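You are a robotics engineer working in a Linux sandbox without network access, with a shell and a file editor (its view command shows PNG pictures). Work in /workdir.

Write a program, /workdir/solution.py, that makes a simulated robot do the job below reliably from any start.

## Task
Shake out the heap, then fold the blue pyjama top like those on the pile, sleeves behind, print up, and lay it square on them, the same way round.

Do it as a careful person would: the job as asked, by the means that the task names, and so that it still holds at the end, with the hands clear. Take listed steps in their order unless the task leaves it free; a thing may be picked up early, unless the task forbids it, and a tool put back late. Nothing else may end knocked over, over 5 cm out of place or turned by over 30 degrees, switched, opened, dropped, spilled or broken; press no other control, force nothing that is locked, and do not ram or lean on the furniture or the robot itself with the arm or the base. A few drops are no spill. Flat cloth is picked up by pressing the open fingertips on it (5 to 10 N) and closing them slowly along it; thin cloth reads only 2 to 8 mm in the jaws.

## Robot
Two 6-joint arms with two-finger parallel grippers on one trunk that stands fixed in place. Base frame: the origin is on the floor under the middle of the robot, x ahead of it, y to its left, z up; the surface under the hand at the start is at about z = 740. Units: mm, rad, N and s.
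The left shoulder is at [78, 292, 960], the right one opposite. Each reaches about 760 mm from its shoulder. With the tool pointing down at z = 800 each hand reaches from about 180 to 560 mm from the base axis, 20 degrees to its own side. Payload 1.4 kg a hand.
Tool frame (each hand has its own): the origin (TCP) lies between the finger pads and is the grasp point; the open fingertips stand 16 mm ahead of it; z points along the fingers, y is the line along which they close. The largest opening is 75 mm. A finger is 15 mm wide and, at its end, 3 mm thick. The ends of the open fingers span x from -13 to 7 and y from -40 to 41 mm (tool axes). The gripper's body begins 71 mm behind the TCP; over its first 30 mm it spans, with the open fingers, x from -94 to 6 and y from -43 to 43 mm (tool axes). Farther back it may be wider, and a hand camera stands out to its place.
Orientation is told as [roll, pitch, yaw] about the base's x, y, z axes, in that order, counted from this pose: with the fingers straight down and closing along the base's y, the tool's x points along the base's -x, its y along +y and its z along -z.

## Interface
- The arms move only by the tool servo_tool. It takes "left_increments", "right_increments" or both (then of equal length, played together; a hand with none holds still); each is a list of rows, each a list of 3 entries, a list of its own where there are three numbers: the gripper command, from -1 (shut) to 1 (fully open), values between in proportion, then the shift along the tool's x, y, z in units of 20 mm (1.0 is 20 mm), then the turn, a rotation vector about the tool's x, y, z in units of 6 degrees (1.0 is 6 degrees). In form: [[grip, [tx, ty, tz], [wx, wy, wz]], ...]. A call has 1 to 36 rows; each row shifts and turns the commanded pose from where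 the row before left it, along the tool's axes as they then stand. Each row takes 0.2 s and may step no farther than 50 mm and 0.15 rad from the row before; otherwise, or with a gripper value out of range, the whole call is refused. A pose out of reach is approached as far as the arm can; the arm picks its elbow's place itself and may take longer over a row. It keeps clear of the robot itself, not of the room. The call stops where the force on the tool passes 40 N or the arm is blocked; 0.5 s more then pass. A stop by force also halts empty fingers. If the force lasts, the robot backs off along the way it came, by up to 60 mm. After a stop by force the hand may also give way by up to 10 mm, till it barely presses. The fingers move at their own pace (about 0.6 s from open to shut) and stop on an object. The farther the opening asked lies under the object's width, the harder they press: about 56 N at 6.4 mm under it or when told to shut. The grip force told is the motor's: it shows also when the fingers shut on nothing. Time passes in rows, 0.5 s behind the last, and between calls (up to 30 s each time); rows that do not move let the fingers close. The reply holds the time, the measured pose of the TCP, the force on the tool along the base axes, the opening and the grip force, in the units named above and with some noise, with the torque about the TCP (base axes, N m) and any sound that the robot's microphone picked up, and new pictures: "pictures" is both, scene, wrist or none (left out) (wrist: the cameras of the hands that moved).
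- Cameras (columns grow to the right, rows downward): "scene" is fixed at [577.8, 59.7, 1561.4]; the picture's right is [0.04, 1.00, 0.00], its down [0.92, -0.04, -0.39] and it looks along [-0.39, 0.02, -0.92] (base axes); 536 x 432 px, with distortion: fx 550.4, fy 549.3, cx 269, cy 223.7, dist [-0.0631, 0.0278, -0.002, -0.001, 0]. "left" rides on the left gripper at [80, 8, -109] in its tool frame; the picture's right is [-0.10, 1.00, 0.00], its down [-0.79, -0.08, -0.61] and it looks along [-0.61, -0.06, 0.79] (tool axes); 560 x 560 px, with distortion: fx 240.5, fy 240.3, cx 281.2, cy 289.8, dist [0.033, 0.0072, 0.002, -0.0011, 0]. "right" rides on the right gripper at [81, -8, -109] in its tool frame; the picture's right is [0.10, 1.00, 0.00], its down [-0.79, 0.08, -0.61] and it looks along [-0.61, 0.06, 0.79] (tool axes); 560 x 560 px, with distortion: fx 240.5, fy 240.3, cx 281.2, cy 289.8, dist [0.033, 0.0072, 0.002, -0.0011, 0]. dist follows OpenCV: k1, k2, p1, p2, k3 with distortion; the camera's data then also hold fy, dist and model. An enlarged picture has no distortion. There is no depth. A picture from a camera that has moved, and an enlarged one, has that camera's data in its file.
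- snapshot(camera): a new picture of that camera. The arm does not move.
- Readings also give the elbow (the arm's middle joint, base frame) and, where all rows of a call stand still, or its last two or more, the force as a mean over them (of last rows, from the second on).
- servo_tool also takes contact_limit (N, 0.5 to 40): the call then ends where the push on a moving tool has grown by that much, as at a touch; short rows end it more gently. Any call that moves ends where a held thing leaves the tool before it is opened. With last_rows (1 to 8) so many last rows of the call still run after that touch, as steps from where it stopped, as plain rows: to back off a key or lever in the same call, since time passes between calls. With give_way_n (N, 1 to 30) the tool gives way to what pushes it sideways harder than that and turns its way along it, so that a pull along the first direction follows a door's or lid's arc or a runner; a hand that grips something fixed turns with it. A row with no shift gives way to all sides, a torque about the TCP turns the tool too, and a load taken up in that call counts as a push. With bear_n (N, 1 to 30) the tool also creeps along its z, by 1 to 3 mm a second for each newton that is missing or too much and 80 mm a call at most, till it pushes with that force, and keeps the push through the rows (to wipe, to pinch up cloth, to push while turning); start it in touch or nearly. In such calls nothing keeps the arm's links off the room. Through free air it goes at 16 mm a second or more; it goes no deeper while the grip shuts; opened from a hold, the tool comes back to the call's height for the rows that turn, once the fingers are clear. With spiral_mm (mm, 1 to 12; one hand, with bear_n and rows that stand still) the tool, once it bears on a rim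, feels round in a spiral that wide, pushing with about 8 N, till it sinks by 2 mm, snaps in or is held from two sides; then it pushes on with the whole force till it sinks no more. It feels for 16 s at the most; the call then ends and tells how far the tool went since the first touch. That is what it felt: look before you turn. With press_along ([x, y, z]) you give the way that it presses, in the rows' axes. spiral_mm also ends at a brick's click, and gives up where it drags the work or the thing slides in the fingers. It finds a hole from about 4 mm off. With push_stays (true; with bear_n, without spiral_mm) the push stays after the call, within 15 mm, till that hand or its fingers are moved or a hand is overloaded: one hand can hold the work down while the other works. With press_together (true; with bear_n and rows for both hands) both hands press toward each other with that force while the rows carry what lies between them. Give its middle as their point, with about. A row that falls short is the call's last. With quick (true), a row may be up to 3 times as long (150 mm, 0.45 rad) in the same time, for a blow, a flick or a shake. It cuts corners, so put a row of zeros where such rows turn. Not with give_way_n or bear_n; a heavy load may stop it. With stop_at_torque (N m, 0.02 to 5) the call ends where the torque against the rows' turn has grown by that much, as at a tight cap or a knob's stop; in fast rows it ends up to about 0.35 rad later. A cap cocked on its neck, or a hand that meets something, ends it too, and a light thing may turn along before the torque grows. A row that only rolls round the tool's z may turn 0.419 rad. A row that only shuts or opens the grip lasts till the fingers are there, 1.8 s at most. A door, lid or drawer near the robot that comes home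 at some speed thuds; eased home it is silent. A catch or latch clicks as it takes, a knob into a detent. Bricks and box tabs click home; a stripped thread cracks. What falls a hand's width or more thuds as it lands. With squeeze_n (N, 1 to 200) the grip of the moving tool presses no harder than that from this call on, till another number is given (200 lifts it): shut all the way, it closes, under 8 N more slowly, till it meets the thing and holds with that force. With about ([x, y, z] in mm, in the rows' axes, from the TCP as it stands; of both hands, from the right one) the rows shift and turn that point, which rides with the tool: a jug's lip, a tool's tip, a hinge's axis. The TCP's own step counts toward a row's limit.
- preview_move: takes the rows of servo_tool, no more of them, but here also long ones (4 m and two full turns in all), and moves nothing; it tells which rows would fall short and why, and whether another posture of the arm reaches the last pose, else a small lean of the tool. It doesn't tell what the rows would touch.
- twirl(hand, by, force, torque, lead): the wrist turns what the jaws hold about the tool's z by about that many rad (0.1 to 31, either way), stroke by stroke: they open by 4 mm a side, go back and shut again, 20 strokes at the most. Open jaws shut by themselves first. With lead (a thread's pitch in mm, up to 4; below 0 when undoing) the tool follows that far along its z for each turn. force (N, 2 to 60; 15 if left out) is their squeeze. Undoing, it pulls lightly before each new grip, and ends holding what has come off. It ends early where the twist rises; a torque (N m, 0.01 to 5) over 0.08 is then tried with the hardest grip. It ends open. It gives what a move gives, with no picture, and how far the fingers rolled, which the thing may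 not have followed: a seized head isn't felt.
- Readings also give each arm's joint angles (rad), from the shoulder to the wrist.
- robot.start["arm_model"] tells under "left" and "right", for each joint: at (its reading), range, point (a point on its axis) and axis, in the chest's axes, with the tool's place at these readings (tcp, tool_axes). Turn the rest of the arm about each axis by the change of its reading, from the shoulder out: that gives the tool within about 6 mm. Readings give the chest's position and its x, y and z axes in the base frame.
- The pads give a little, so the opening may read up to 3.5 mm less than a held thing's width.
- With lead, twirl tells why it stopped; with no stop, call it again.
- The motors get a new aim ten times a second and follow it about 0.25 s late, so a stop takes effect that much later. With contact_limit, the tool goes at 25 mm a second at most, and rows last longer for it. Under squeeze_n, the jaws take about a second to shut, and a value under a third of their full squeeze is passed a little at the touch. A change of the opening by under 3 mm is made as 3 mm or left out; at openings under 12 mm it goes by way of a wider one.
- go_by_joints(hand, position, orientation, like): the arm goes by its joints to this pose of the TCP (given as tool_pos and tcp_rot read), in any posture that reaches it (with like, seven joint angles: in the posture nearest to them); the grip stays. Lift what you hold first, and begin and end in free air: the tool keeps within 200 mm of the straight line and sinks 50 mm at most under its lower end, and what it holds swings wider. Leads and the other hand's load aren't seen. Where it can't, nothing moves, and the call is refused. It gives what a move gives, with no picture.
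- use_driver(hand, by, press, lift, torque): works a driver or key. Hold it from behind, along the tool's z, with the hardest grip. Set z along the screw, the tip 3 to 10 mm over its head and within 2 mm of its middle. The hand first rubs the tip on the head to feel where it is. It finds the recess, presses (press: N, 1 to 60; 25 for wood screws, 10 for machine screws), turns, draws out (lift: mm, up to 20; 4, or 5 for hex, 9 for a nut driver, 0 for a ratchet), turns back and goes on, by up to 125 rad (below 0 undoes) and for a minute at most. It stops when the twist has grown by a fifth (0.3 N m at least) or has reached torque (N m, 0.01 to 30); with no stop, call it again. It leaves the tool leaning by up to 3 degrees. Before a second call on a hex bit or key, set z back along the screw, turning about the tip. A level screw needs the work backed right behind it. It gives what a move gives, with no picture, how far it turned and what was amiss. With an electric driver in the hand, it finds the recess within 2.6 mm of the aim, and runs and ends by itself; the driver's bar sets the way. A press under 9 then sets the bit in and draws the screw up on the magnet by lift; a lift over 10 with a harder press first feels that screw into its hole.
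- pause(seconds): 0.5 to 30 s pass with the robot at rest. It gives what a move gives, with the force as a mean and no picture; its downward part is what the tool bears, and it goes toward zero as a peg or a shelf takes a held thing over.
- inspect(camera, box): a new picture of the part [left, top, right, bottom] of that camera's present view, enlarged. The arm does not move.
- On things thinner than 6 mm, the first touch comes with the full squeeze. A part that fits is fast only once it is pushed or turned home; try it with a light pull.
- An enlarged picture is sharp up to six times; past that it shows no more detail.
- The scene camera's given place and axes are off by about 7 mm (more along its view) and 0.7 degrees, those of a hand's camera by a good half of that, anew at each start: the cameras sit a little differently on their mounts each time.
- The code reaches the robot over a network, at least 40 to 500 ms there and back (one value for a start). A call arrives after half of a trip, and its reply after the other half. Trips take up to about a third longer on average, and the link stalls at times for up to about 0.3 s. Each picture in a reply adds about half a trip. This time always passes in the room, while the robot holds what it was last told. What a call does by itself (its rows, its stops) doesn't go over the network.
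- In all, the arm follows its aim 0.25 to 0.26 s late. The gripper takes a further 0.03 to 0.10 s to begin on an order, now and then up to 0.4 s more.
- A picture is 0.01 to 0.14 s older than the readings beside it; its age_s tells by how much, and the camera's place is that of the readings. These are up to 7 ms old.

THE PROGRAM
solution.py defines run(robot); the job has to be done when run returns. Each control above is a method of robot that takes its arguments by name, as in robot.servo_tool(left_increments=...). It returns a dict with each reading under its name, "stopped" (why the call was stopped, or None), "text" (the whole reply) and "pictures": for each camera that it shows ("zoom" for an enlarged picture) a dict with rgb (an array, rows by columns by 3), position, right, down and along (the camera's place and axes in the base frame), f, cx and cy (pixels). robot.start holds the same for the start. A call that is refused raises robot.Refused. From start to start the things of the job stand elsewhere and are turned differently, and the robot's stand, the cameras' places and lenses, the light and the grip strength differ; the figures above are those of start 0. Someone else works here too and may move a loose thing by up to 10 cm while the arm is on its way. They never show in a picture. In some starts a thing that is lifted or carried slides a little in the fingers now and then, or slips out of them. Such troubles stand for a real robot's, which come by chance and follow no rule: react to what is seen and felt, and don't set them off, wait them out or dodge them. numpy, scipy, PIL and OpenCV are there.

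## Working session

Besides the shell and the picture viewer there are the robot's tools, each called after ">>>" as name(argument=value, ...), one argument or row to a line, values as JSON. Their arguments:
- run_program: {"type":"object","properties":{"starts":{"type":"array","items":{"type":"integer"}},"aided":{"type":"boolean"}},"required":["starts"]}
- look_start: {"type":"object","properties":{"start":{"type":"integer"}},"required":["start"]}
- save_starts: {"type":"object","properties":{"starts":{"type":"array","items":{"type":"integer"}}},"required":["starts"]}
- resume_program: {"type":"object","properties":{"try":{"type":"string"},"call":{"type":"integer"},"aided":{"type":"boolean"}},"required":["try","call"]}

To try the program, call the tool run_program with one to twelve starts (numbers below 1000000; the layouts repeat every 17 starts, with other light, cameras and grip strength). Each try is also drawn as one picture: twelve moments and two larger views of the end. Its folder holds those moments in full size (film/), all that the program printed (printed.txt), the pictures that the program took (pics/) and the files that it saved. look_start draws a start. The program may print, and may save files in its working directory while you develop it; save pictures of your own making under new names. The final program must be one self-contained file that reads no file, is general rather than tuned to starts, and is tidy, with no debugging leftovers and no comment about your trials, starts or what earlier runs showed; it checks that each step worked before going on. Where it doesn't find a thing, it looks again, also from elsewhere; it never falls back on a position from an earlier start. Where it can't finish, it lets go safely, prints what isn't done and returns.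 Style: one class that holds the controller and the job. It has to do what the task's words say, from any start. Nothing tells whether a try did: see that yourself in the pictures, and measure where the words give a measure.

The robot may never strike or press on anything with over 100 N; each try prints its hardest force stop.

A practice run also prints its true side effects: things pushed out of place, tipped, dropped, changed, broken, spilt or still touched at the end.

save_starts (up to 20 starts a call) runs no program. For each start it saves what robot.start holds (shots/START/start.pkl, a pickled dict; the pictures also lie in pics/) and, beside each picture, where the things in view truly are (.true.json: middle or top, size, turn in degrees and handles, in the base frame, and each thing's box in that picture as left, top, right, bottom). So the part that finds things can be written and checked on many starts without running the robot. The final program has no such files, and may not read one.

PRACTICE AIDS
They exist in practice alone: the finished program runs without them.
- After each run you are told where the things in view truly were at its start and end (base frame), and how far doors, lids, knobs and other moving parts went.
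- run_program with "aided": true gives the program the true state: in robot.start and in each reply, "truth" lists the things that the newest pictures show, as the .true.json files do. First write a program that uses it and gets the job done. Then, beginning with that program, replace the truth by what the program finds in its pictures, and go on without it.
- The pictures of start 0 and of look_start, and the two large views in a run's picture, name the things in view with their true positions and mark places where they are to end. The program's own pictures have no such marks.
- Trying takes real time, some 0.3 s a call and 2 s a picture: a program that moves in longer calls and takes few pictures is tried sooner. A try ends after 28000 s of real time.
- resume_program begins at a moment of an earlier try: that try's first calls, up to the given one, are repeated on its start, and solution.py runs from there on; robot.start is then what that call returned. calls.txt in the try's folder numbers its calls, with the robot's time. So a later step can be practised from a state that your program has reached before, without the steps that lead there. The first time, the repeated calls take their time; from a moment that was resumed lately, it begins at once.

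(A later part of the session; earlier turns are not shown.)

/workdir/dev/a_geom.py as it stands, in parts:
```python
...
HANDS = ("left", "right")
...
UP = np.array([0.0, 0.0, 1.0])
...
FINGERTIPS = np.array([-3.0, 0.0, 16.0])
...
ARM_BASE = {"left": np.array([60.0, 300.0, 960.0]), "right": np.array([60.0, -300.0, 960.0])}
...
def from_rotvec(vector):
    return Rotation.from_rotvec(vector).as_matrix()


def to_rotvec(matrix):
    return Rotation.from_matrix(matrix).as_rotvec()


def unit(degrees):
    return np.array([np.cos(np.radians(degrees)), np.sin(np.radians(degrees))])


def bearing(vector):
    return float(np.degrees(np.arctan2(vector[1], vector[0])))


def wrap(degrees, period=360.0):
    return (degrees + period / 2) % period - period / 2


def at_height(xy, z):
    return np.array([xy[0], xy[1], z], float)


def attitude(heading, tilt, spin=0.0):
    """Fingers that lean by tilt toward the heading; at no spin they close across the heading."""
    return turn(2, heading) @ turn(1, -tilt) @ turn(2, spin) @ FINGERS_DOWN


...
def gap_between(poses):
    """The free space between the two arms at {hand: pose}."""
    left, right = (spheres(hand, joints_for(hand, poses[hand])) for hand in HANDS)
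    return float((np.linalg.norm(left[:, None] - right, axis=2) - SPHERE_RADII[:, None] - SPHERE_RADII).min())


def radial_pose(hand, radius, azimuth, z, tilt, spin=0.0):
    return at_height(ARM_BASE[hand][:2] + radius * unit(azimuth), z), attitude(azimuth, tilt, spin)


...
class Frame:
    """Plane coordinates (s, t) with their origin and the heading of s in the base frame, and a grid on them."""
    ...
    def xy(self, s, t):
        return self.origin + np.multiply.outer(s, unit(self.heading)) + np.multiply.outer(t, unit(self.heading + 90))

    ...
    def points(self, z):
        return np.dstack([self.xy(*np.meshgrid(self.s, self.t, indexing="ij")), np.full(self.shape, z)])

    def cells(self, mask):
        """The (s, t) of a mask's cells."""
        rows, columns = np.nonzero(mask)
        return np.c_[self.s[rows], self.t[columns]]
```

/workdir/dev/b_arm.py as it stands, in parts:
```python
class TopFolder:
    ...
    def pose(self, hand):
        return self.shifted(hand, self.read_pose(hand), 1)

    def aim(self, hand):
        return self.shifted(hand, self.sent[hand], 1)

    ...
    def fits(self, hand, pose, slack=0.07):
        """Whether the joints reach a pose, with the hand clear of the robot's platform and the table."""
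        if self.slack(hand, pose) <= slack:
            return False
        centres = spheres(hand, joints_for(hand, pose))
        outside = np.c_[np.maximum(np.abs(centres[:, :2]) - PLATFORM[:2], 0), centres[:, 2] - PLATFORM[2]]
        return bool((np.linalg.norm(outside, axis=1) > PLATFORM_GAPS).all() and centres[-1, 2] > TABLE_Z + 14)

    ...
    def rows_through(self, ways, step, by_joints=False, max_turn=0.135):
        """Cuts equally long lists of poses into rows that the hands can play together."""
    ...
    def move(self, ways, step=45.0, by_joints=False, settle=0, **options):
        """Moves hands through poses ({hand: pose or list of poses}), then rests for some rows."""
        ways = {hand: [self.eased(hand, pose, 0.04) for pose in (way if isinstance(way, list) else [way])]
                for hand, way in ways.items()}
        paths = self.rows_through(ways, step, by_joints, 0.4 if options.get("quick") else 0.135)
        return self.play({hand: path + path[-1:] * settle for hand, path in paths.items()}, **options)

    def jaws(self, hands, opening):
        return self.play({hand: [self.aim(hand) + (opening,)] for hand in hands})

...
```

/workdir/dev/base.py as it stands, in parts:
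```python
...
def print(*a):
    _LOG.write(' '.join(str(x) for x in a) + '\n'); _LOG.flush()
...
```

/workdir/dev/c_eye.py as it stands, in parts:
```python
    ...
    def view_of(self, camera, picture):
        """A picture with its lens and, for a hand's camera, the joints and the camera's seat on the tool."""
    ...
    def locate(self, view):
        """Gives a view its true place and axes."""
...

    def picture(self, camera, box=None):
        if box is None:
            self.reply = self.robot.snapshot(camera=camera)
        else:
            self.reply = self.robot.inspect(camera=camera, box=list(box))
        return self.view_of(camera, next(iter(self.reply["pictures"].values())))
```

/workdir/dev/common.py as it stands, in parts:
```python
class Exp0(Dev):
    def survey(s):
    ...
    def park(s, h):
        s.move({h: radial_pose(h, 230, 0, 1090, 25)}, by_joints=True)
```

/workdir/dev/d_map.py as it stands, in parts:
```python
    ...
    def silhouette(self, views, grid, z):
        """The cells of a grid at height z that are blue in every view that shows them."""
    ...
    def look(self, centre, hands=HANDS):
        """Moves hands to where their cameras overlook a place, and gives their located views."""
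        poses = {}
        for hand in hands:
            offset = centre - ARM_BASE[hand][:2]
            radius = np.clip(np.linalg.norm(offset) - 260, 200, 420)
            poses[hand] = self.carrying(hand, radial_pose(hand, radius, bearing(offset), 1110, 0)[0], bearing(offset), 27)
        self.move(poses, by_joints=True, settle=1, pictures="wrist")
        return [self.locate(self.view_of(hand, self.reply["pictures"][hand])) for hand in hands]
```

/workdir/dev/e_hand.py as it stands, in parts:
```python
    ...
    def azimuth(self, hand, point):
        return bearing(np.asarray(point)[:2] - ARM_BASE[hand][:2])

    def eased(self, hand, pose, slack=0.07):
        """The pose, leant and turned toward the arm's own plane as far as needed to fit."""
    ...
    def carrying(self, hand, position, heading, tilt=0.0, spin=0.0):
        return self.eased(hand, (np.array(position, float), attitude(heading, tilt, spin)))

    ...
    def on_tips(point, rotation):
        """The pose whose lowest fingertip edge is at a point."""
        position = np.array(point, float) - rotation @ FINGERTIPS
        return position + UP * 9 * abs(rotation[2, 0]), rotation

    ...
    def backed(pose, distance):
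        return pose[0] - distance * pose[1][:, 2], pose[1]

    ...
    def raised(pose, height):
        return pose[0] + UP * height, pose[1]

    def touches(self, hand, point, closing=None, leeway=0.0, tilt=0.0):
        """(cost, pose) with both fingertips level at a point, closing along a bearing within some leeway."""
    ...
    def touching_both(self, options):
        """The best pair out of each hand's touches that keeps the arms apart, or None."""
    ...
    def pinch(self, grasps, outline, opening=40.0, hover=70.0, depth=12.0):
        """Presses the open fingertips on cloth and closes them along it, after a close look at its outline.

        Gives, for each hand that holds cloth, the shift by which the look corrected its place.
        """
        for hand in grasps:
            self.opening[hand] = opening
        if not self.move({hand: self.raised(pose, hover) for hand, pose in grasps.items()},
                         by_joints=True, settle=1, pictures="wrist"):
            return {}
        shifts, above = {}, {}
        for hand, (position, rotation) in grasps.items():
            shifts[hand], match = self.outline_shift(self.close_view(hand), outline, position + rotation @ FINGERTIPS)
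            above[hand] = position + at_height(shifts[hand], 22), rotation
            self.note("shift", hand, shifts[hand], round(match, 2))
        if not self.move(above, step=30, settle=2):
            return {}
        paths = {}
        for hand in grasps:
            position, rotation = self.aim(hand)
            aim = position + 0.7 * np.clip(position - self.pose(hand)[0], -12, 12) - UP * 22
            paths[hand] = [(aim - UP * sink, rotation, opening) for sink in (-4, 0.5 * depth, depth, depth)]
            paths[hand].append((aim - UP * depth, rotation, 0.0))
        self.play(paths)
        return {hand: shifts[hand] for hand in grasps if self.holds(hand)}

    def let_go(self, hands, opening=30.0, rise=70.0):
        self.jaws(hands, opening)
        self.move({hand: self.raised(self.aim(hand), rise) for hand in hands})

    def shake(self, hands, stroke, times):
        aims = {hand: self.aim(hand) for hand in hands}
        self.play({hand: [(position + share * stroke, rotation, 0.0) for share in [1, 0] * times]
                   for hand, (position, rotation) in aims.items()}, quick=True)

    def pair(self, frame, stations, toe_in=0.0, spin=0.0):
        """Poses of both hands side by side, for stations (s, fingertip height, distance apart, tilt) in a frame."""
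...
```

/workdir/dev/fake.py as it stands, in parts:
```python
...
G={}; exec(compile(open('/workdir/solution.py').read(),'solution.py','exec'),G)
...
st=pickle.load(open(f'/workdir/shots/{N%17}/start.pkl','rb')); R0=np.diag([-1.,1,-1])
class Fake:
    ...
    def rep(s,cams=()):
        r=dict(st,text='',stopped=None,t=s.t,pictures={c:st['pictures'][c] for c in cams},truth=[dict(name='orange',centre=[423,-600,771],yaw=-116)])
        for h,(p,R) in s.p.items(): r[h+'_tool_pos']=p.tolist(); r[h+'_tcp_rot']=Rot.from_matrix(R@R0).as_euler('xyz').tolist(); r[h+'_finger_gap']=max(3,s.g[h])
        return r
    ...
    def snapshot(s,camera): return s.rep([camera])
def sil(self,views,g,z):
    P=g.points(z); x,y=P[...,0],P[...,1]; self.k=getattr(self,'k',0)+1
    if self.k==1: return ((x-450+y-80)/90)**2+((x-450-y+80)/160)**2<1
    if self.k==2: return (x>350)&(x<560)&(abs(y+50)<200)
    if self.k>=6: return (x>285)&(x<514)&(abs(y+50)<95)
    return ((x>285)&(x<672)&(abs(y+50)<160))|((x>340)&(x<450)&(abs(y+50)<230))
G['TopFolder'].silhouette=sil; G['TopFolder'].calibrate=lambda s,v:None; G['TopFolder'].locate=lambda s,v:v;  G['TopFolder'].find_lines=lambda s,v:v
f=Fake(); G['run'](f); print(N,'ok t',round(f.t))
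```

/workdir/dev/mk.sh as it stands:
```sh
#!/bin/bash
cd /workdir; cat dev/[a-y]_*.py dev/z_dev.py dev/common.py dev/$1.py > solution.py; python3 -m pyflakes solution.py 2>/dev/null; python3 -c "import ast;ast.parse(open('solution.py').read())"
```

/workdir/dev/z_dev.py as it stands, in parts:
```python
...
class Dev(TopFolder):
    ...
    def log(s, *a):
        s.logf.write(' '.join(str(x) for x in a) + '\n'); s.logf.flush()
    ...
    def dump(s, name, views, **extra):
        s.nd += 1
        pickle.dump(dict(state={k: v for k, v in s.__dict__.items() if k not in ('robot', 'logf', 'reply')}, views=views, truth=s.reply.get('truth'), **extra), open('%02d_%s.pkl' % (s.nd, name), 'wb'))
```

View /workdir/runs/016_start6/film.png

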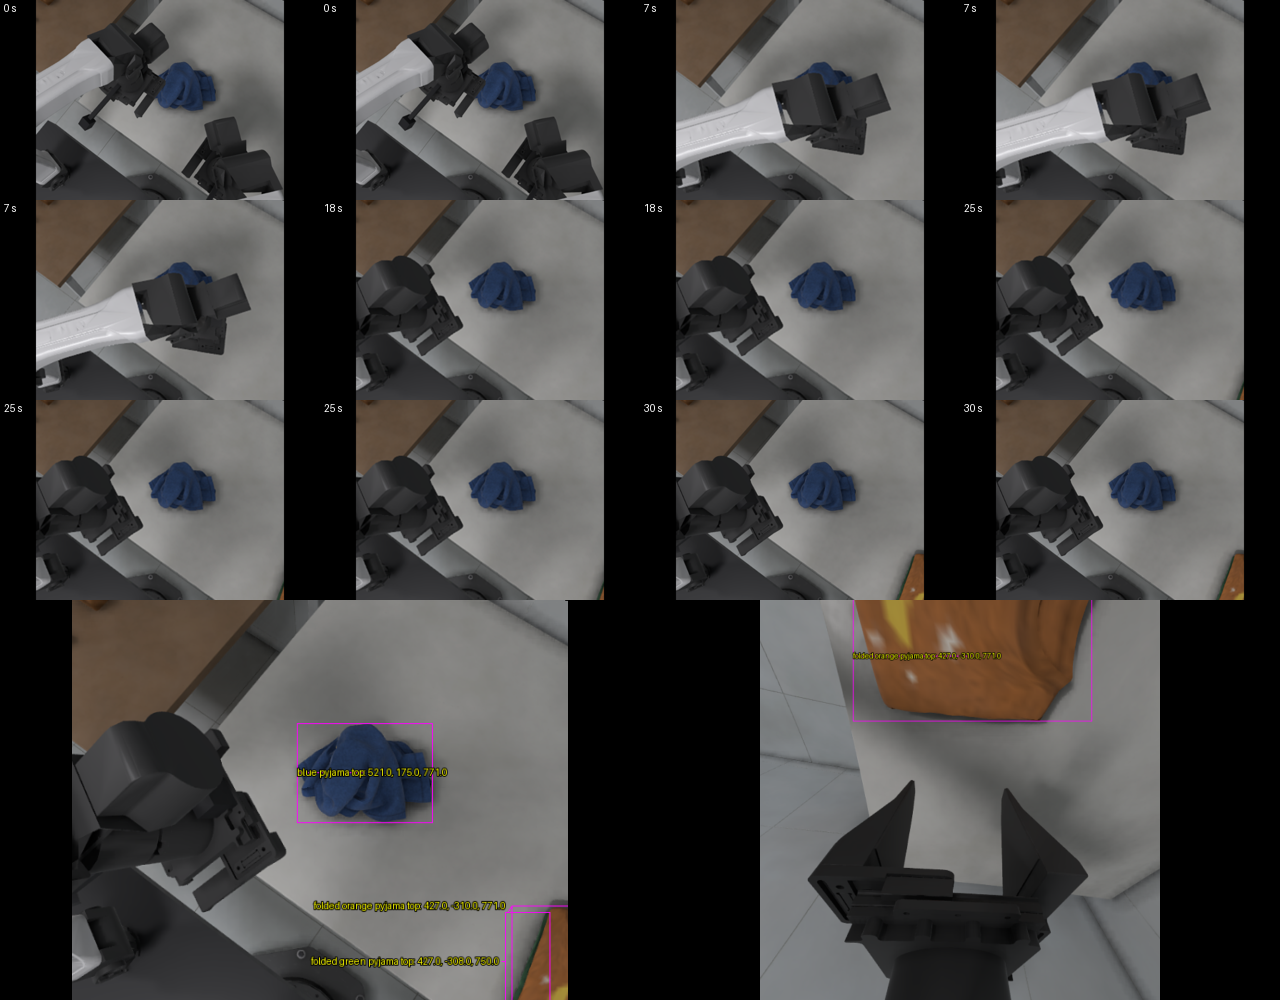

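```bash
cd /workdir
python3 - <<'E'
import re
p='/workdir/dev/c_eye.py'; t=open(p).read()
t=t[:t.index("    def picture(self, camera, box=None):")].rstrip()+"\n"
open(p,'w').write(t)
p='/workdir/dev/b_arm.py'; t=open(p).read()
t=t.replace('''    def jaws(self, hands, opening):''','''    def least_gap(self, paths):
        """The least free space between the arms along paths; a hand that has none stands still."""
        count = len(next(iter(paths.values())))
        return min(gap_between({hand: paths[hand][row] if hand in paths else self.aim(hand) for hand in HANDS})
                   for row in range(count))

    def travel(self, poses, **options):
        """Moves free hands to poses by their joints: together, or one after the other where that is safer."""
        poses = {hand: self.eased(hand, pose, 0.04) for hand, pose in poses.items()}
        if len(poses) == 2:
            plans = [poses] + [{hand: [poses[hand] if hand == first else self.aim(hand), poses[hand]] for hand in HANDS}
                               for first in HANDS]
            plans[0] = {hand: [pose] for hand, pose in poses.items()}
            gaps = [min(self.least_gap(self.rows_through(plan, 45, True)), 60) for plan in plans]
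            poses = plans[int(np.argmax(gaps))]
        return self.move(poses, by_joints=True, settle=1, **options)

    def jaws(self, hands, opening):''')
open(p,'w').write(t)
p='/workdir/dev/e_hand.py'; t=open(p).read()
t=t.replace('''        if not self.move({hand: self.raised(pose, hover) for hand, pose in grasps.items()},
                         by_joints=True, settle=1, pictures="wrist"):''','''        if not self.travel({hand: self.raised(pose, hover) for hand, pose in grasps.items()}, pictures="wrist"):''')
open(p,'w').write(t)
p='/workdir/dev/d_map.py'; t=open(p).read()
t=t.replace('self.move(poses, by_joints=True, settle=1, pictures="wrist")','self.travel(poses, pictures="wrist")')
open(p,'w').write(t)
E
cat > dev/exp4.py <<'E'
SHIRT = np.array([(a, b * (157 - 9 * (a - 220) / 200)) for a in range(230, 410, 15) for b in (-1, 1)] + [(426, b) for b in range(-110, 111, 20)]
                 + [(0.53 * (abs(b) - 53) + 5, b) for b in (-135, -120, -105, -90, -75, -60, 60, 75, 90, 105, 120, 135)], float)
class Exp(Exp0):
    def see(s, name, frame, centre_s=200, z=744, hands=HANDS):
        views = s.look(frame.xy(centre_s, 0), hands); s.T()
        g = Frame(frame.origin, frame.heading, (centre_s - 350, centre_s + 350), (-350, 350))
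        m = s.silhouette(views, g, z); s.dump(name, views, frame=(frame.origin, frame.heading))
        return g, m, z
    def tips(s, pose): return pose[0] + pose[1] @ FINGERTIPS
    def cuffs(s, views, V):
        g = Frame((450, 0), 0, (-350, 350), (-550, 450)); m = s.silhouette(views[2:], g, 744); P = g.cells(m)
        H = cv2.convexHull(P.astype(np.float32))[:, 0]; D = np.linalg.norm(H[:, None] - H, axis=2); i, j = np.unravel_index(D.argmax(), D.shape)
        ends = sorted([g.xy(*H[i]), g.xy(*H[j])], key=lambda p: -p[1]); a = bearing(ends[0] - ends[1]); o = {}
        for h, e, sg, inset in zip(HANDS, ends, (1, -1), (V['linset'], 20)):
            o[h] = s.touches(h, at_height(e - sg * inset * unit(a), 743), a + 90 + (V['lturn'] if h == 'left' else 0), 60, 5)
        gr = s.touching_both(o); s.log('gap', gap_between(gr), 'closing', [round(wrap(bearing(gr[h][1][:, 1]) - a - 90, 180)) for h in HANDS])
        return s.pinch(gr, (g, m, 744), opening=35, hover=120)
    def stretch(s, L, x, z, tilt, widths, toe):
        for w in widths:
            s.move(s.pair(L, [(x, z, w, tilt)], toe), settle=1)
            got = np.linalg.norm(np.subtract(*[s.tips(s.pose(h)) for h in HANDS])); s.log('width', w, got)
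            if w - got > 22: break
        return min(w, got + 10)
    def fit(s, g, m):
        d = (ndimage.distance_transform_edt(~m) - ndimage.distance_transform_edt(m)) * g.cell
        def f(x):
            q = Frame(x[:2], x[2]).xy(SHIRT[:, 0], SHIRT[:, 1])
            return ndimage.map_coordinates(d, [(q[:, 0] - g.s[0]) / g.cell, (q[:, 1] - g.t[0]) / g.cell], order=1, mode='nearest')
        x = least_squares(lambda x: f(x - 1000), [1000., 1000, 1000], loss='soft_l1', f_scale=8, diff_step=5e-4).x - 1000
        s.log('fit', x, 'res', f(x).round().astype(int))
        return Frame(g.xy(x[0], x[1]), g.heading + x[2])
    def fold(s, F, O, jobs, opening, peak=0.8, end=14, sweep=0, spread=0, endtilt=0, z=742):
        """jobs: {hand: (a, b, closing, leeway)}"""
        o = {h: s.touches(h, at_height(F.xy(*j[0]), z), None if j[2] is None else F.heading + j[2], j[3]) for h, j in jobs.items()}
        gr = s.touching_both(o) if len(jobs) == 2 else {h: v[0][1] for h, v in o.items() if v}
        if not gr: s.log('UNREACH', jobs, {h: len(v) for h, v in o.items()}); return False
        if len(jobs) == 1: s.park([h for h in HANDS if h not in jobs][0])
        sh = s.pinch(gr, O, opening=opening, hover=60); s.log('fold', jobs, 'held', sh, 'closing', {h: round(wrap(bearing(p[1][:, 1]) - F.heading, 180)) for h, p in gr.items()})
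        if len(sh) < len(jobs): s.let_go(list(jobs)); return False
        A = {h: F.xy(*j[0]) + sh[h] for h, j in jobs.items()}; B = {h: F.xy(*j[1]) + sh[h] for h, j in jobs.items()}
        o = {h: [q for q in s.touches(h, at_height(B[h], 742 + end), bearing(gr[h][1][:, 1]), 40, endtilt) if q[1][1][:, 1] @ gr[h][1][:, 1] > 0] for h in jobs}
        en = s.touching_both(o) if len(jobs) == 2 else {h: v[0][1] for h, v in o.items() if v}
        if not en: s.log('UNREACH END'); s.let_go(list(jobs)); return False
        ways = {}
        for h in jobs:
            out = A[h] - np.mean(list(A.values()), axis=0); out = out / max(np.linalg.norm(out), 1); d = np.linalg.norm(B[h] - A[h]) / 2
            tw = to_rotvec(gr[h][1].T @ en[h][1])
            ways[h] = [s.on_tips(at_height(A[h] + (B[h] - A[h]) * k + out * spread * min(1, 3 * k), 742 + end * k + peak * d * u), gr[h][1] @ from_rotvec(tw * k))
                       for k, u in ((.1, .35), (.3, .8), (.5, 1), (.7, .8), (.9, .3), (1, 0))]
        s.log('least gap', s.least_gap(s.rows_through({h: [s.eased(h, p, 0.04) for p in w] for h, w in ways.items()}, 30)))
        ok = s.move(ways, step=30, settle=1, pictures='scene')
        s.jaws(list(jobs), 25)
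        go = {h: at_height((B[h] - A[h]) / np.linalg.norm(B[h] - A[h]), 0) * sweep for h in jobs}
        s.move({h: [(s.aim(h)[0] + go[h] + 4 * UP, s.aim(h)[1]), (s.aim(h)[0] + go[h] + 70 * UP, s.aim(h)[1])] for h in jobs}, step=25)
        return ok
    def pile(s):
        for t in s.reply.get('truth', []):
            if 'orange' in t['name']: s.truth_pile = t
        return Frame(s.truth_pile['centre'], s.truth_pile['yaw'] + 90)
    def over(s, ctr, name=None):
        h = 'right'; r = np.linalg.norm(ctr - ARM_BASE[h][:2]); az = s.azimuth(h, ctr)
        s.travel({h: s.carrying(h, radial_pose(h, max(r - 60, 230), az, 1000, 0)[0], az, 0)}, pictures='wrist'); s.T(); s.T('orange'); Q = s.pile()
        if name: s.dump(name, [s.locate(s.view_of(h, s.reply['pictures'][h]))], frame=(Q.xy(114.5, 0), Q.heading + 180))
        return Q
    def drag(s, Q, goal, z, depth):
        h = 'right'; d = goal - Q.origin; mid = Q.origin + d / 2; at = Q.origin - 35 * unit(s.azimuth(h, mid)); head = s.azimuth(h, mid)
        s.opening[h] = 75
        tilt = next(t for t in range(0, 46, 3) if all(s.fits(h, s.raised(s.on_tips(at_height(at + k * d, z), attitude(head, t)), u)) for k in (0, .5, 1) for u in (-20, 40)))
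        g = s.on_tips(at_height(at, z), attitude(head, tilt)); s.travel({h: s.raised(g, 60)}); s.move({h: s.raised(g, -depth)}, step=20, settle=1)
        p0 = s.pose(h)[0]; s.move({h: (g[0] + at_height(d, -depth), g[1])}, step=20, settle=1)
        s.move({h: (s.aim(h)[0] + at_height(d - (s.pose(h)[0] - p0)[:2], 0), g[1])}, step=20, settle=1)
        s.move({h: [(at_height(s.pose(h)[0], s.aim(h)[0][2]), g[1]), (s.pose(h)[0] + 70 * UP, g[1])]}, step=30)
    def push(s, Q, axis, dist):
        h = 'right'; go = Q.heading + 90 * axis + (180 if dist < 0 else 0); d = at_height(unit(go), 0); half = (114.5, 94.5)[axis]; s.opening[h] = 75
        at = at_height(Q.origin, 748) - d * (half + 35); n = abs(dist) + 35 - 7
        for off, head, tilt in sorted((abs(t) + 0.05 * abs(wrap(hd - s.azimuth(h, at))), hd, t) for hd in (go, go + 180) for t in range(-21, 46, 3)):
            if all(s.fits(h, s.raised(s.on_tips(at + k * n * d, attitude(head, tilt)), u)) for k in (0, .5, 1) for u in (0, 40)): break
        else: s.log('NO PUSH', axis, dist); return
        g = s.on_tips(at, attitude(head, tilt)); s.log('push', axis, dist, head, tilt)
        s.travel({h: s.raised(g, 100)}); s.move({h: [g, (g[0] + n * d, g[1])]}, step=18, settle=1); s.move({h: [(g[0] + (n - 25) * d, g[1]), (g[0] + (n - 25) * d + 110 * UP, g[1])]}, step=35)
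def run(robot):
    s = Exp(robot); V = VAR[s.N]; s.log(s.N, V)
    views = s.survey(); home = s.pile(); held = s.cuffs(views, V); s.log('held', held)
    L = Frame((0, -10), 0)
    s.move({h: s.raised(s.aim(h), 120) for h in HANDS})
    s.move(s.pair(L, [(450, 260, 350, 30)], 15)); w = s.stretch(L, 440, 350, 35, (420, 460, 500), 15); s.shake(HANDS, -80 * UP, 2)
    s.move(s.pair(L, [(620, 280, w, 55), (560, 160, w, 40), (420, 70, w, 20), (335, 15, w, 5)], 15), step=40)
    s.let_go(HANDS)
    O = g, m, _ = s.see('flap', L, 450); P = g.cells(m); P = P[P[:, 0] > P[:, 0].max() - 110]; o = {}; C = []
    for h, sg in zip(HANDS, (1, -1)):
        c = P[np.argmax(P[:, 0] + 0.8 * sg * P[:, 1])]; C.append(c - (V['hin'][0], sg * V['hin'][1]))
        o[h] = s.touches(h, at_height(L.xy(*C[-1]), 742), 90, 30)
    w = np.linalg.norm(C[0] - C[1]); s.log('hem', C, w)
    held = s.pinch(s.touching_both(o), O, opening=35); s.log('held', held)
    if len(held) < 2: return
    s.move(s.pair(L, [(560, 150, w - 10, 30), (440, 400, w - 10, 45)], 10)); w = s.stretch(L, 400, 450, 50, (w + 10,), 10); s.shake(HANDS, -80 * UP, 2); robot.snapshot(camera='scene')
    x = V['x']
    s.move(s.pair(L, [(x, 430, w, 45), (x + 20, 350, w, 35), (x + 190, 150, w, 25), (650, 14, w, 33)], 10), step=V['lstep'], settle=1)
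    s.let_go(HANDS, 25, 70)
    F = Frame(L.xy(650 + V['hin'][0] - 430, 0), 0)
    g, m, _ = O = s.see('flat', F); F = s.fit(g, m); T = V['T']
    for near, far, sg in (('right', 'left', 1), ('left', 'right', -1)):
        g, m, _ = O; P = F.st(g.xy(*g.cells(m).T)); Q = P[(P[:, 0] < 230)]; Q = Q[sg * Q[:, 1] > (sg * Q[:, 1]).max() - 20]
        edge = lambda at: (sg * P[abs(P[:, 0] - at) < 5, 1]).max()
        hem = P[abs(sg * P[:, 1] - 110) < 15, 0].max() - 24
        job = lambda a, t, c, lw, more=0: ((a, sg * t), (a, sg * (2 * T - t - more)), c, lw)
        tip = (float(np.clip(Q[:, 0].mean(), 80, 170)), (sg * Q[:, 1]).max() - 18); kw = dict(opening=V['sopen'], peak=V['peak'], sweep=V['sweep'])
        if V['mode'] == 'tip':
            s.fold(F, O, {far: job(hem, edge(hem) - V['sin'], 90, 30, V['more']), near: job(*tip, None, 0)}, spread=V['spread'], **kw)
        else:
            if V['mode'] == 'first': s.fold(F, O, {far: job(*tip, 90, 30)}, **kw); O = s.see('side', F)
            s.fold(F, O, {far: job(hem, edge(hem) - V['sin'], 90, 30, V['more']), near: job(V['pit'], edge(max(V['pit'], 215)) - V['sin'], None, 0, V['more'])}, spread=V['spread'], **kw)
            if V['mode'] == 'pit':
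                g, m, _ = O = s.see('side', F); P = F.st(g.xy(*g.cells(m).T)); Q = P[(P[:, 0] < 200)]; Q = Q[sg * Q[:, 1] > (sg * Q[:, 1]).max() - 20]
                a = (Q[:, 0].mean(), (sg * Q[:, 1]).max() - 16)
                s.fold(F, O, {far: ((a[0], sg * a[1]), (tip[0], sg * (2 * T - max(tip[1], a[1]))), 90, 30)}, **kw)
        O = s.see('side', F)
    g, m, _ = O; P = F.st(g.xy(*g.cells(m).T)); jobs = {}; W = P[(P[:, 0] > 350) & (P[:, 0] < 390), 1]; mid = (W.max() + W.min()) / 2; U = P[(P[:, 0] > 60) & (P[:, 0] < 200), 1]; mid0 = (np.percentile(U, 97) + np.percentile(U, 3)) / 2
    top = np.percentile(P[:, 0], 0.3); s.log('strip', W.min(), W.max(), U.min(), U.max(), 'top', top)
    for h, sg in zip(HANDS, (1, -1)):
        t = (W.max() - W.min()) / 2 - V['hside']; a = P[abs(P[:, 1] - mid - sg * t) < 12, 0].max() - 20
        jobs[h] = ((a, mid + sg * t), (2 * (top + V['L']) - a, mid0 + sg * t), 90, 30)
    s.fold(F, O, jobs, V['hopen'], peak=V['hpeak'], end=28, spread=5, endtilt=20)
    g, m, _ = s.see('hem', F, 120, 750); s.park('left')
    c = home.heading; goal = np.array([420, F.xy(120, 0)[1] - 135 - 95 * abs(np.cos(np.radians(c))) - 115 * abs(np.sin(np.radians(c)))])
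    s.drag(home, goal, 782, 15); Q = s.over(goal, 'pile')
    g, m, _ = O = s.see('hem', F, 120, 750); P = F.st(g.xy(*g.cells(m).T)); far = np.percentile(P[abs(P[:, 1]) < 60, 0], 99); W = P[(P[:, 0] > far - 60) & (P[:, 0] < far - 25), 1]; s.log('size', P.min(0), P.max(0), far, W.min(), W.max())
    C = dict(left=(far - V['tin'], W.max() - V['tside']), right=(far - V['tin'], W.min() + V['tside'])); w = C['left'][1] - C['right'][1]
    gr = s.touching_both({h: s.touches(h, at_height(F.xy(*C[h]), 744), F.heading + V['tclose'], 30, 15) for h in HANDS})
    held = s.pinch(gr, O, opening=V['topen'], depth=14); s.log('held', held, gap_between(gr))
    if len(held) < 2: return
    spin = {h: wrap(bearing(gr[h][1][:, 1]) - 90 - F.heading) for h in HANDS}; s.log('spin', spin); G = Frame(F.xy(0, (W.max() + W.min()) / 2), F.heading)
    def way(G, st):
        ways = {h: [] for h in HANDS}
        for a, z, tilt in st:
            for h, sg in zip(HANDS, (1, -1)):
                p = at_height(G.xy(a, sg * w / 2), z); az = s.azimuth(h, p)
                ways[h].append(s.on_tips(p, s.carrying(h, p + 12 * UP, az, tilt, wrap(G.heading + spin[h] - az))[1]))
        return ways
    ways = way(G, [(far - 40, 840, 20), (far - 110, 950, 25), (far - 130, 1060, 30)]); s.log('gap', s.least_gap(s.rows_through(ways, 35))); s.move(ways, step=35, settle=1, pictures='scene')
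    ways = way(Q, [(110, 1050, 45), (105, 1000, 45), (45, 965, 40), (-35, 900, 35), (-85, 835, V['pt']), (-100, 797, V['pt'])]); s.log('gap', s.least_gap(s.rows_through(ways, 35)))
    s.move(ways, step=25, settle=1, pictures='scene')
    s.jaws(HANDS, 25); s.move({h: [s.backed(s.aim(h), 35), s.raised(s.backed(s.aim(h), 35), 90)] for h in HANDS}, step=25)
    s.park('left'); Q = s.over(Q.origin, 'end')
    if V['back'] == 'top': s.drag(Q, home.origin, 795, 18)
    else:
        s.push(Q, 1, Q.st(home.origin)[1]); Q = s.over(Q.xy(0, Q.st(home.origin)[1]))
        if abs(Q.st(home.origin)[0]) > 8: s.push(Q, 0, Q.st(home.origin)[0])
    s.over(home.origin, 'end'); s.log('home', home.origin, home.heading)
B = dict(linset=10, lturn=-40, hin=(20, 22), x=270, lstep=48, T=92, mode='tip', sin=14, sopen=32, more=6, peak=0.8, sweep=0, spread=5, pit=220, hside=26, L=222, hopen=40, hpeak=0.85, tin=14, tside=24, tclose=90, topen=50, pt=30, back='side')
VAR = {3: dict(B), 5: dict(B, sweep=25, back='top'), 11: dict(B, mode='pit', tclose=0), 14: dict(B, spread=12, tclose=45, back='top'), 15: dict(B, sin=6, sopen=40, topen=70, tside=20),
       20: dict(B, mode='first', pit=240, back='top'), 22: dict(B, mode='pit', pit=180, sweep=25, tclose=0, tin=8), 28: dict(B, sin=6, sweep=25, peak=0.6, hpeak=0.6),
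       8: dict(B, mode='pit', sin=6, spread=10, topen=35, back='top'), 13: dict(B, peak=1.0, hpeak=1.0, spread=0, tclose=0, topen=70), 4: dict(B, mode='first', pit=260, sweep=25, sin=6), 6: dict(B, x=330, lstep=35, tside=10, topen=60)}
E
python3 - <<'E'
p='/workdir/dev/fake.py'; t=open(p).read()
t=t[:t.index('def sil(')]+'''def sil(self,views,g,z):
    P=g.points(z); x,y=P[...,0],P[...,1]+10; self.k=getattr(self,'k',0)+1
    if self.k==1: return ((x-450+y-80)/90)**2+((x-450-y+80)/160)**2<1
    if self.k==2: return (x>350)&(x<560)&(abs(y)<150)
    shirt=((x>240+np.maximum(0.53*(abs(y)-53),0))&(x<668)&(abs(y)<153))|((x>330)&(x<420)&(abs(y)<220))
    if z==750: return shirt&(x<465)&(abs(y)<95)
    n=getattr(self,'sides',0); self.sides=n+1; per=1 if G['VAR'][N]['mode']=='tip' else 2
    return shirt&((y<95)|(n<per))&((y>-95)|(n<2*per))
T=G['TopFolder']; T.silhouette=sil; T.calibrate=lambda s,v:None; T.locate=lambda s,v:v; T.find_lines=lambda s,v:v; T.outline_shift=lambda s,*a:(np.zeros(2),1.)
f=Fake(); PILE=[dict(name='orange',centre=[423,-600,771],yaw=-116)]
E=G['Exp']; old=E.drag
def drag(s,Q,goal,*a): old(s,Q,goal,*a); PILE[0]=dict(PILE[0],centre=list(goal))
E.drag=drag
G['run'](f); print(N,'ok t',round(f.t))
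'''
t=t.replace("truth=[dict(name='orange',centre=[423,-600,771],yaw=-116)]","truth=list(PILE)")
open(p,'w').write(t)
E
dev/mk.sh exp4; for n in 3 11 20 22; do OMP_NUM_THREADS=1 python3 dev/fake.py $n 2>&1 | tail -5; grep -E "gap|UNREACH|fold|push|PUSH|spin" tmp/dry_start$n/log.txt | cut -c1-330 | sed 's/np.float64//g'; done
```

```text
    ways = {hand: [self.eased(hand, pose, 0.04) for pose in (way if isinstance(way, list) else [way])]
                   ~~~~~~~~~~^^^^^^^^^^^^^^^^^^
  File "solution.py", line 531, in eased
    raise Unfinished("a place is out of the %s arm's reach" % hand)
Unfinished: a place is out of the right arm's reach
gap 49.577051323941205 closing [-40, -30]
fold {'left': (((402.0229042615639), (137.92577440464163)), ((402.0229042615639), (40.07422559535837)), 90, 30), 'right': ((134.9413562157092, (199.98321907569945)), (134.9413562157092, (-15.983219075699452)), None, 0)} held {'left': array([0., 0.]), 'right': array([0.,
least gap 9.81271182907544
fold {'right': (((402.00000000000006), (-137.99999999999997)), ((402.00000000000006), (-40.00000000000003)), 90, 30), 'left': ((134.0, (-202.0)), (134.0, (18.0)), None, 0)} held {'left': array([0., 0.]), 'right': array([0., 0.])} closing {'left': 62, 'right': -90}
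least gap -12.040465835068261
fold {'left': (((408.00000000000006), (68.00000000000003)), ((39.99999999999994), (68.00000000000001)), 90, 30), 'right': (((406.00000000000006), (-67.99999999999997)), ((41.99999999999994), (-67.99999999999999)), 90, 30)} held {'left': array([0., 0.
least gap 48.638867396992964
spin {'left': (0.0), 'right': (0.0)}
gap 37.30405986969134
gap 80.17760529131894
    ways = {hand: [self.eased(hand, pose, 0.04) for pose in (way if isinstance(way, list) else [way])]
                   ~~~~~~~~~~^^^^^^^^^^^^^^^^^^
  File "solution.py", line 531, in eased
    raise Unfinished("a place is out of the %s arm's reach" % hand)
Unfinished: a place is out of the right arm's reach
gap 49.577051323941205 closing [-40, -30]
fold {'left': (((402.0229042615639), (137.92577440464163)), ((402.0229042615639), (40.07422559535837)), 90, 30), 'right': ((220, (137.95994153471563)), (220, (40.040058465284375)), None, 0)} held {'left': array([0., 0.]), 'right': array([0., 0.])} closing {'left': 60, '
least gap 23.567440978527856
fold {'left': (((136.0), (202.00000000000003)), (134.9413562157092, (-18.00000000000003)), 90, 30)} held {'left': array([0., 0.])} closing {'left': -90}
least gap 238.70422766056328
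fold {'right': (((402.00000000000006), (-137.99999999999997)), ((402.00000000000006), (-40.00000000000003)), 90, 30), 'left': ((220, (-137.99999999999997)), (220, (-40.00000000000003)), None, 0)} held {'left': array([0., 0.]), 'right': array([0., 0.])} closing {'left': 
least gap 30.537489600764786
fold {'right': (((134.0), (-204.0)), (134.0, (20.0)), 90, 30)} held {'right': array([0., 0.])} closing {'right': -90}
least gap 254.20489764163483
fold {'left': (((408.00000000000006), (68.00000000000003)), ((39.99999999999994), (68.00000000000001)), 90, 30), 'right': (((406.00000000000006), (-67.99999999999997)), ((41.99999999999994), (-67.99999999999999)), 90, 30)} held {'left': array([0., 0.
least gap 48.638867396992964
spin {'left': (-90.0), 'right': (90.0)}
gap 0.12110763107277478
gap -12.260754316807763
    ways = {hand: [self.eased(hand, pose, 0.04) for pose in (way if isinstance(way, list) else [way])]
                   ~~~~~~~~~~^^^^^^^^^^^^^^^^^^
  File "solution.py", line 531, in eased
    raise Unfinished("a place is out of the %s arm's reach" % hand)
Unfinished: a place is out of the right arm's reach
gap 49.577051323941205 closing [-40, -30]
fold {'left': ((134.9413562157092, (199.98321907569945)), (134.9413562157092, (-15.983219075699452)), 90, 30)} held {'left': array([0., 0.])} closing {'left': -90}
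least gap 240.47703078431903
fold {'left': (((402.0229042615639), (137.92577440464163)), ((402.0229042615639), (40.07422559535837)), 90, 30), 'right': ((240, (137.95618690503719)), (240, (40.043813094962815)), None, 0)} held {'left': array([0., 0.]), 'right': array([0., 0.])} closing {'left': 60, '
least gap 24.560754157019602
fold {'right': ((134.0, (-202.0)), (134.0, (18.0)), 90, 30)} held {'right': array([0., 0.])} closing {'right': -90}
least gap 255.9895867742788
fold {'right': (((402.00000000000006), (-137.99999999999997)), ((402.00000000000006), (-40.00000000000003)), 90, 30), 'left': ((240, (-137.99999999999997)), (240, (-40.00000000000003)), None, 0)} held {'left': array([0., 0.]), 'right': array([0., 0.])} closing {'left': 
least gap 33.135545498025465
fold {'left': (((408.00000000000006), (68.00000000000003)), ((39.99999999999994), (68.00000000000001)), 90, 30), 'right': (((406.00000000000006), (-67.99999999999997)), ((41.99999999999994), (-67.99999999999999)), 90, 30)} held {'left': array([0., 0.
least gap 48.638867396993106
spin {'left': (0.0), 'right': (0.0)}
gap 37.30405986969174
gap 80.17760529131897
    ways = {hand: [self.eased(hand, pose, 0.04) for pose in (way if isinstance(way, list) else [way])]
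                   ~~~~~~~~~~^^^^^^^^^^^^^^^^^^
  File "solution.py", line 531, in eased
    raise Unfinished("a place is out of the %s arm's reach" % hand)
Unfinished: a place is out of the right arm's reach
gap 49.577051323941205 closing [-40, -30]
fold {'left': (((402.0229042615639), (137.92577440464163)), ((402.0229042615639), (40.07422559535837)), 90, 30), 'right': ((180, (137.96106792361917)), (180, (40.03893207638083)), None, 0)} held {'left': array([0., 0.]), 'right': array([0., 0.])} closing {'left': 80, 'r
UNREACH END
fold {'left': (((136.0), (202.00000000000003)), (134.9413562157092, (-18.00000000000003)), 90, 30)} held {'left': array([0., 0.])} closing {'left': -90}
least gap 238.70422766056328
fold {'right': (((402.00000000000006), (-137.99999999999997)), ((402.00000000000006), (-40.00000000000003)), 90, 30), 'left': ((180, (-137.99999999999997)), (180, (-40.00000000000003)), None, 0)} held {'left': array([0., 0.]), 'right': array([0., 0.])} closing {'left': 
least gap 11.890041276371477
fold {'right': (((134.0), (-204.0)), (134.0, (20.0)), 90, 30)} held {'right': array([0., 0.])} closing {'right': -90}
least gap 254.20489764163483
fold {'left': (((408.00000000000006), (68.00000000000003)), ((39.99999999999994), (68.00000000000001)), 90, 30), 'right': (((406.00000000000006), (-67.99999999999997)), ((41.99999999999994), (-67.99999999999999)), 90, 30)} held {'left': array([0., 0.
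least gap 48.63886739699299
spin {'left': (-90.0), 'right': (90.0)}
gap 0.12110763107274636
gap -12.260754316807763
```

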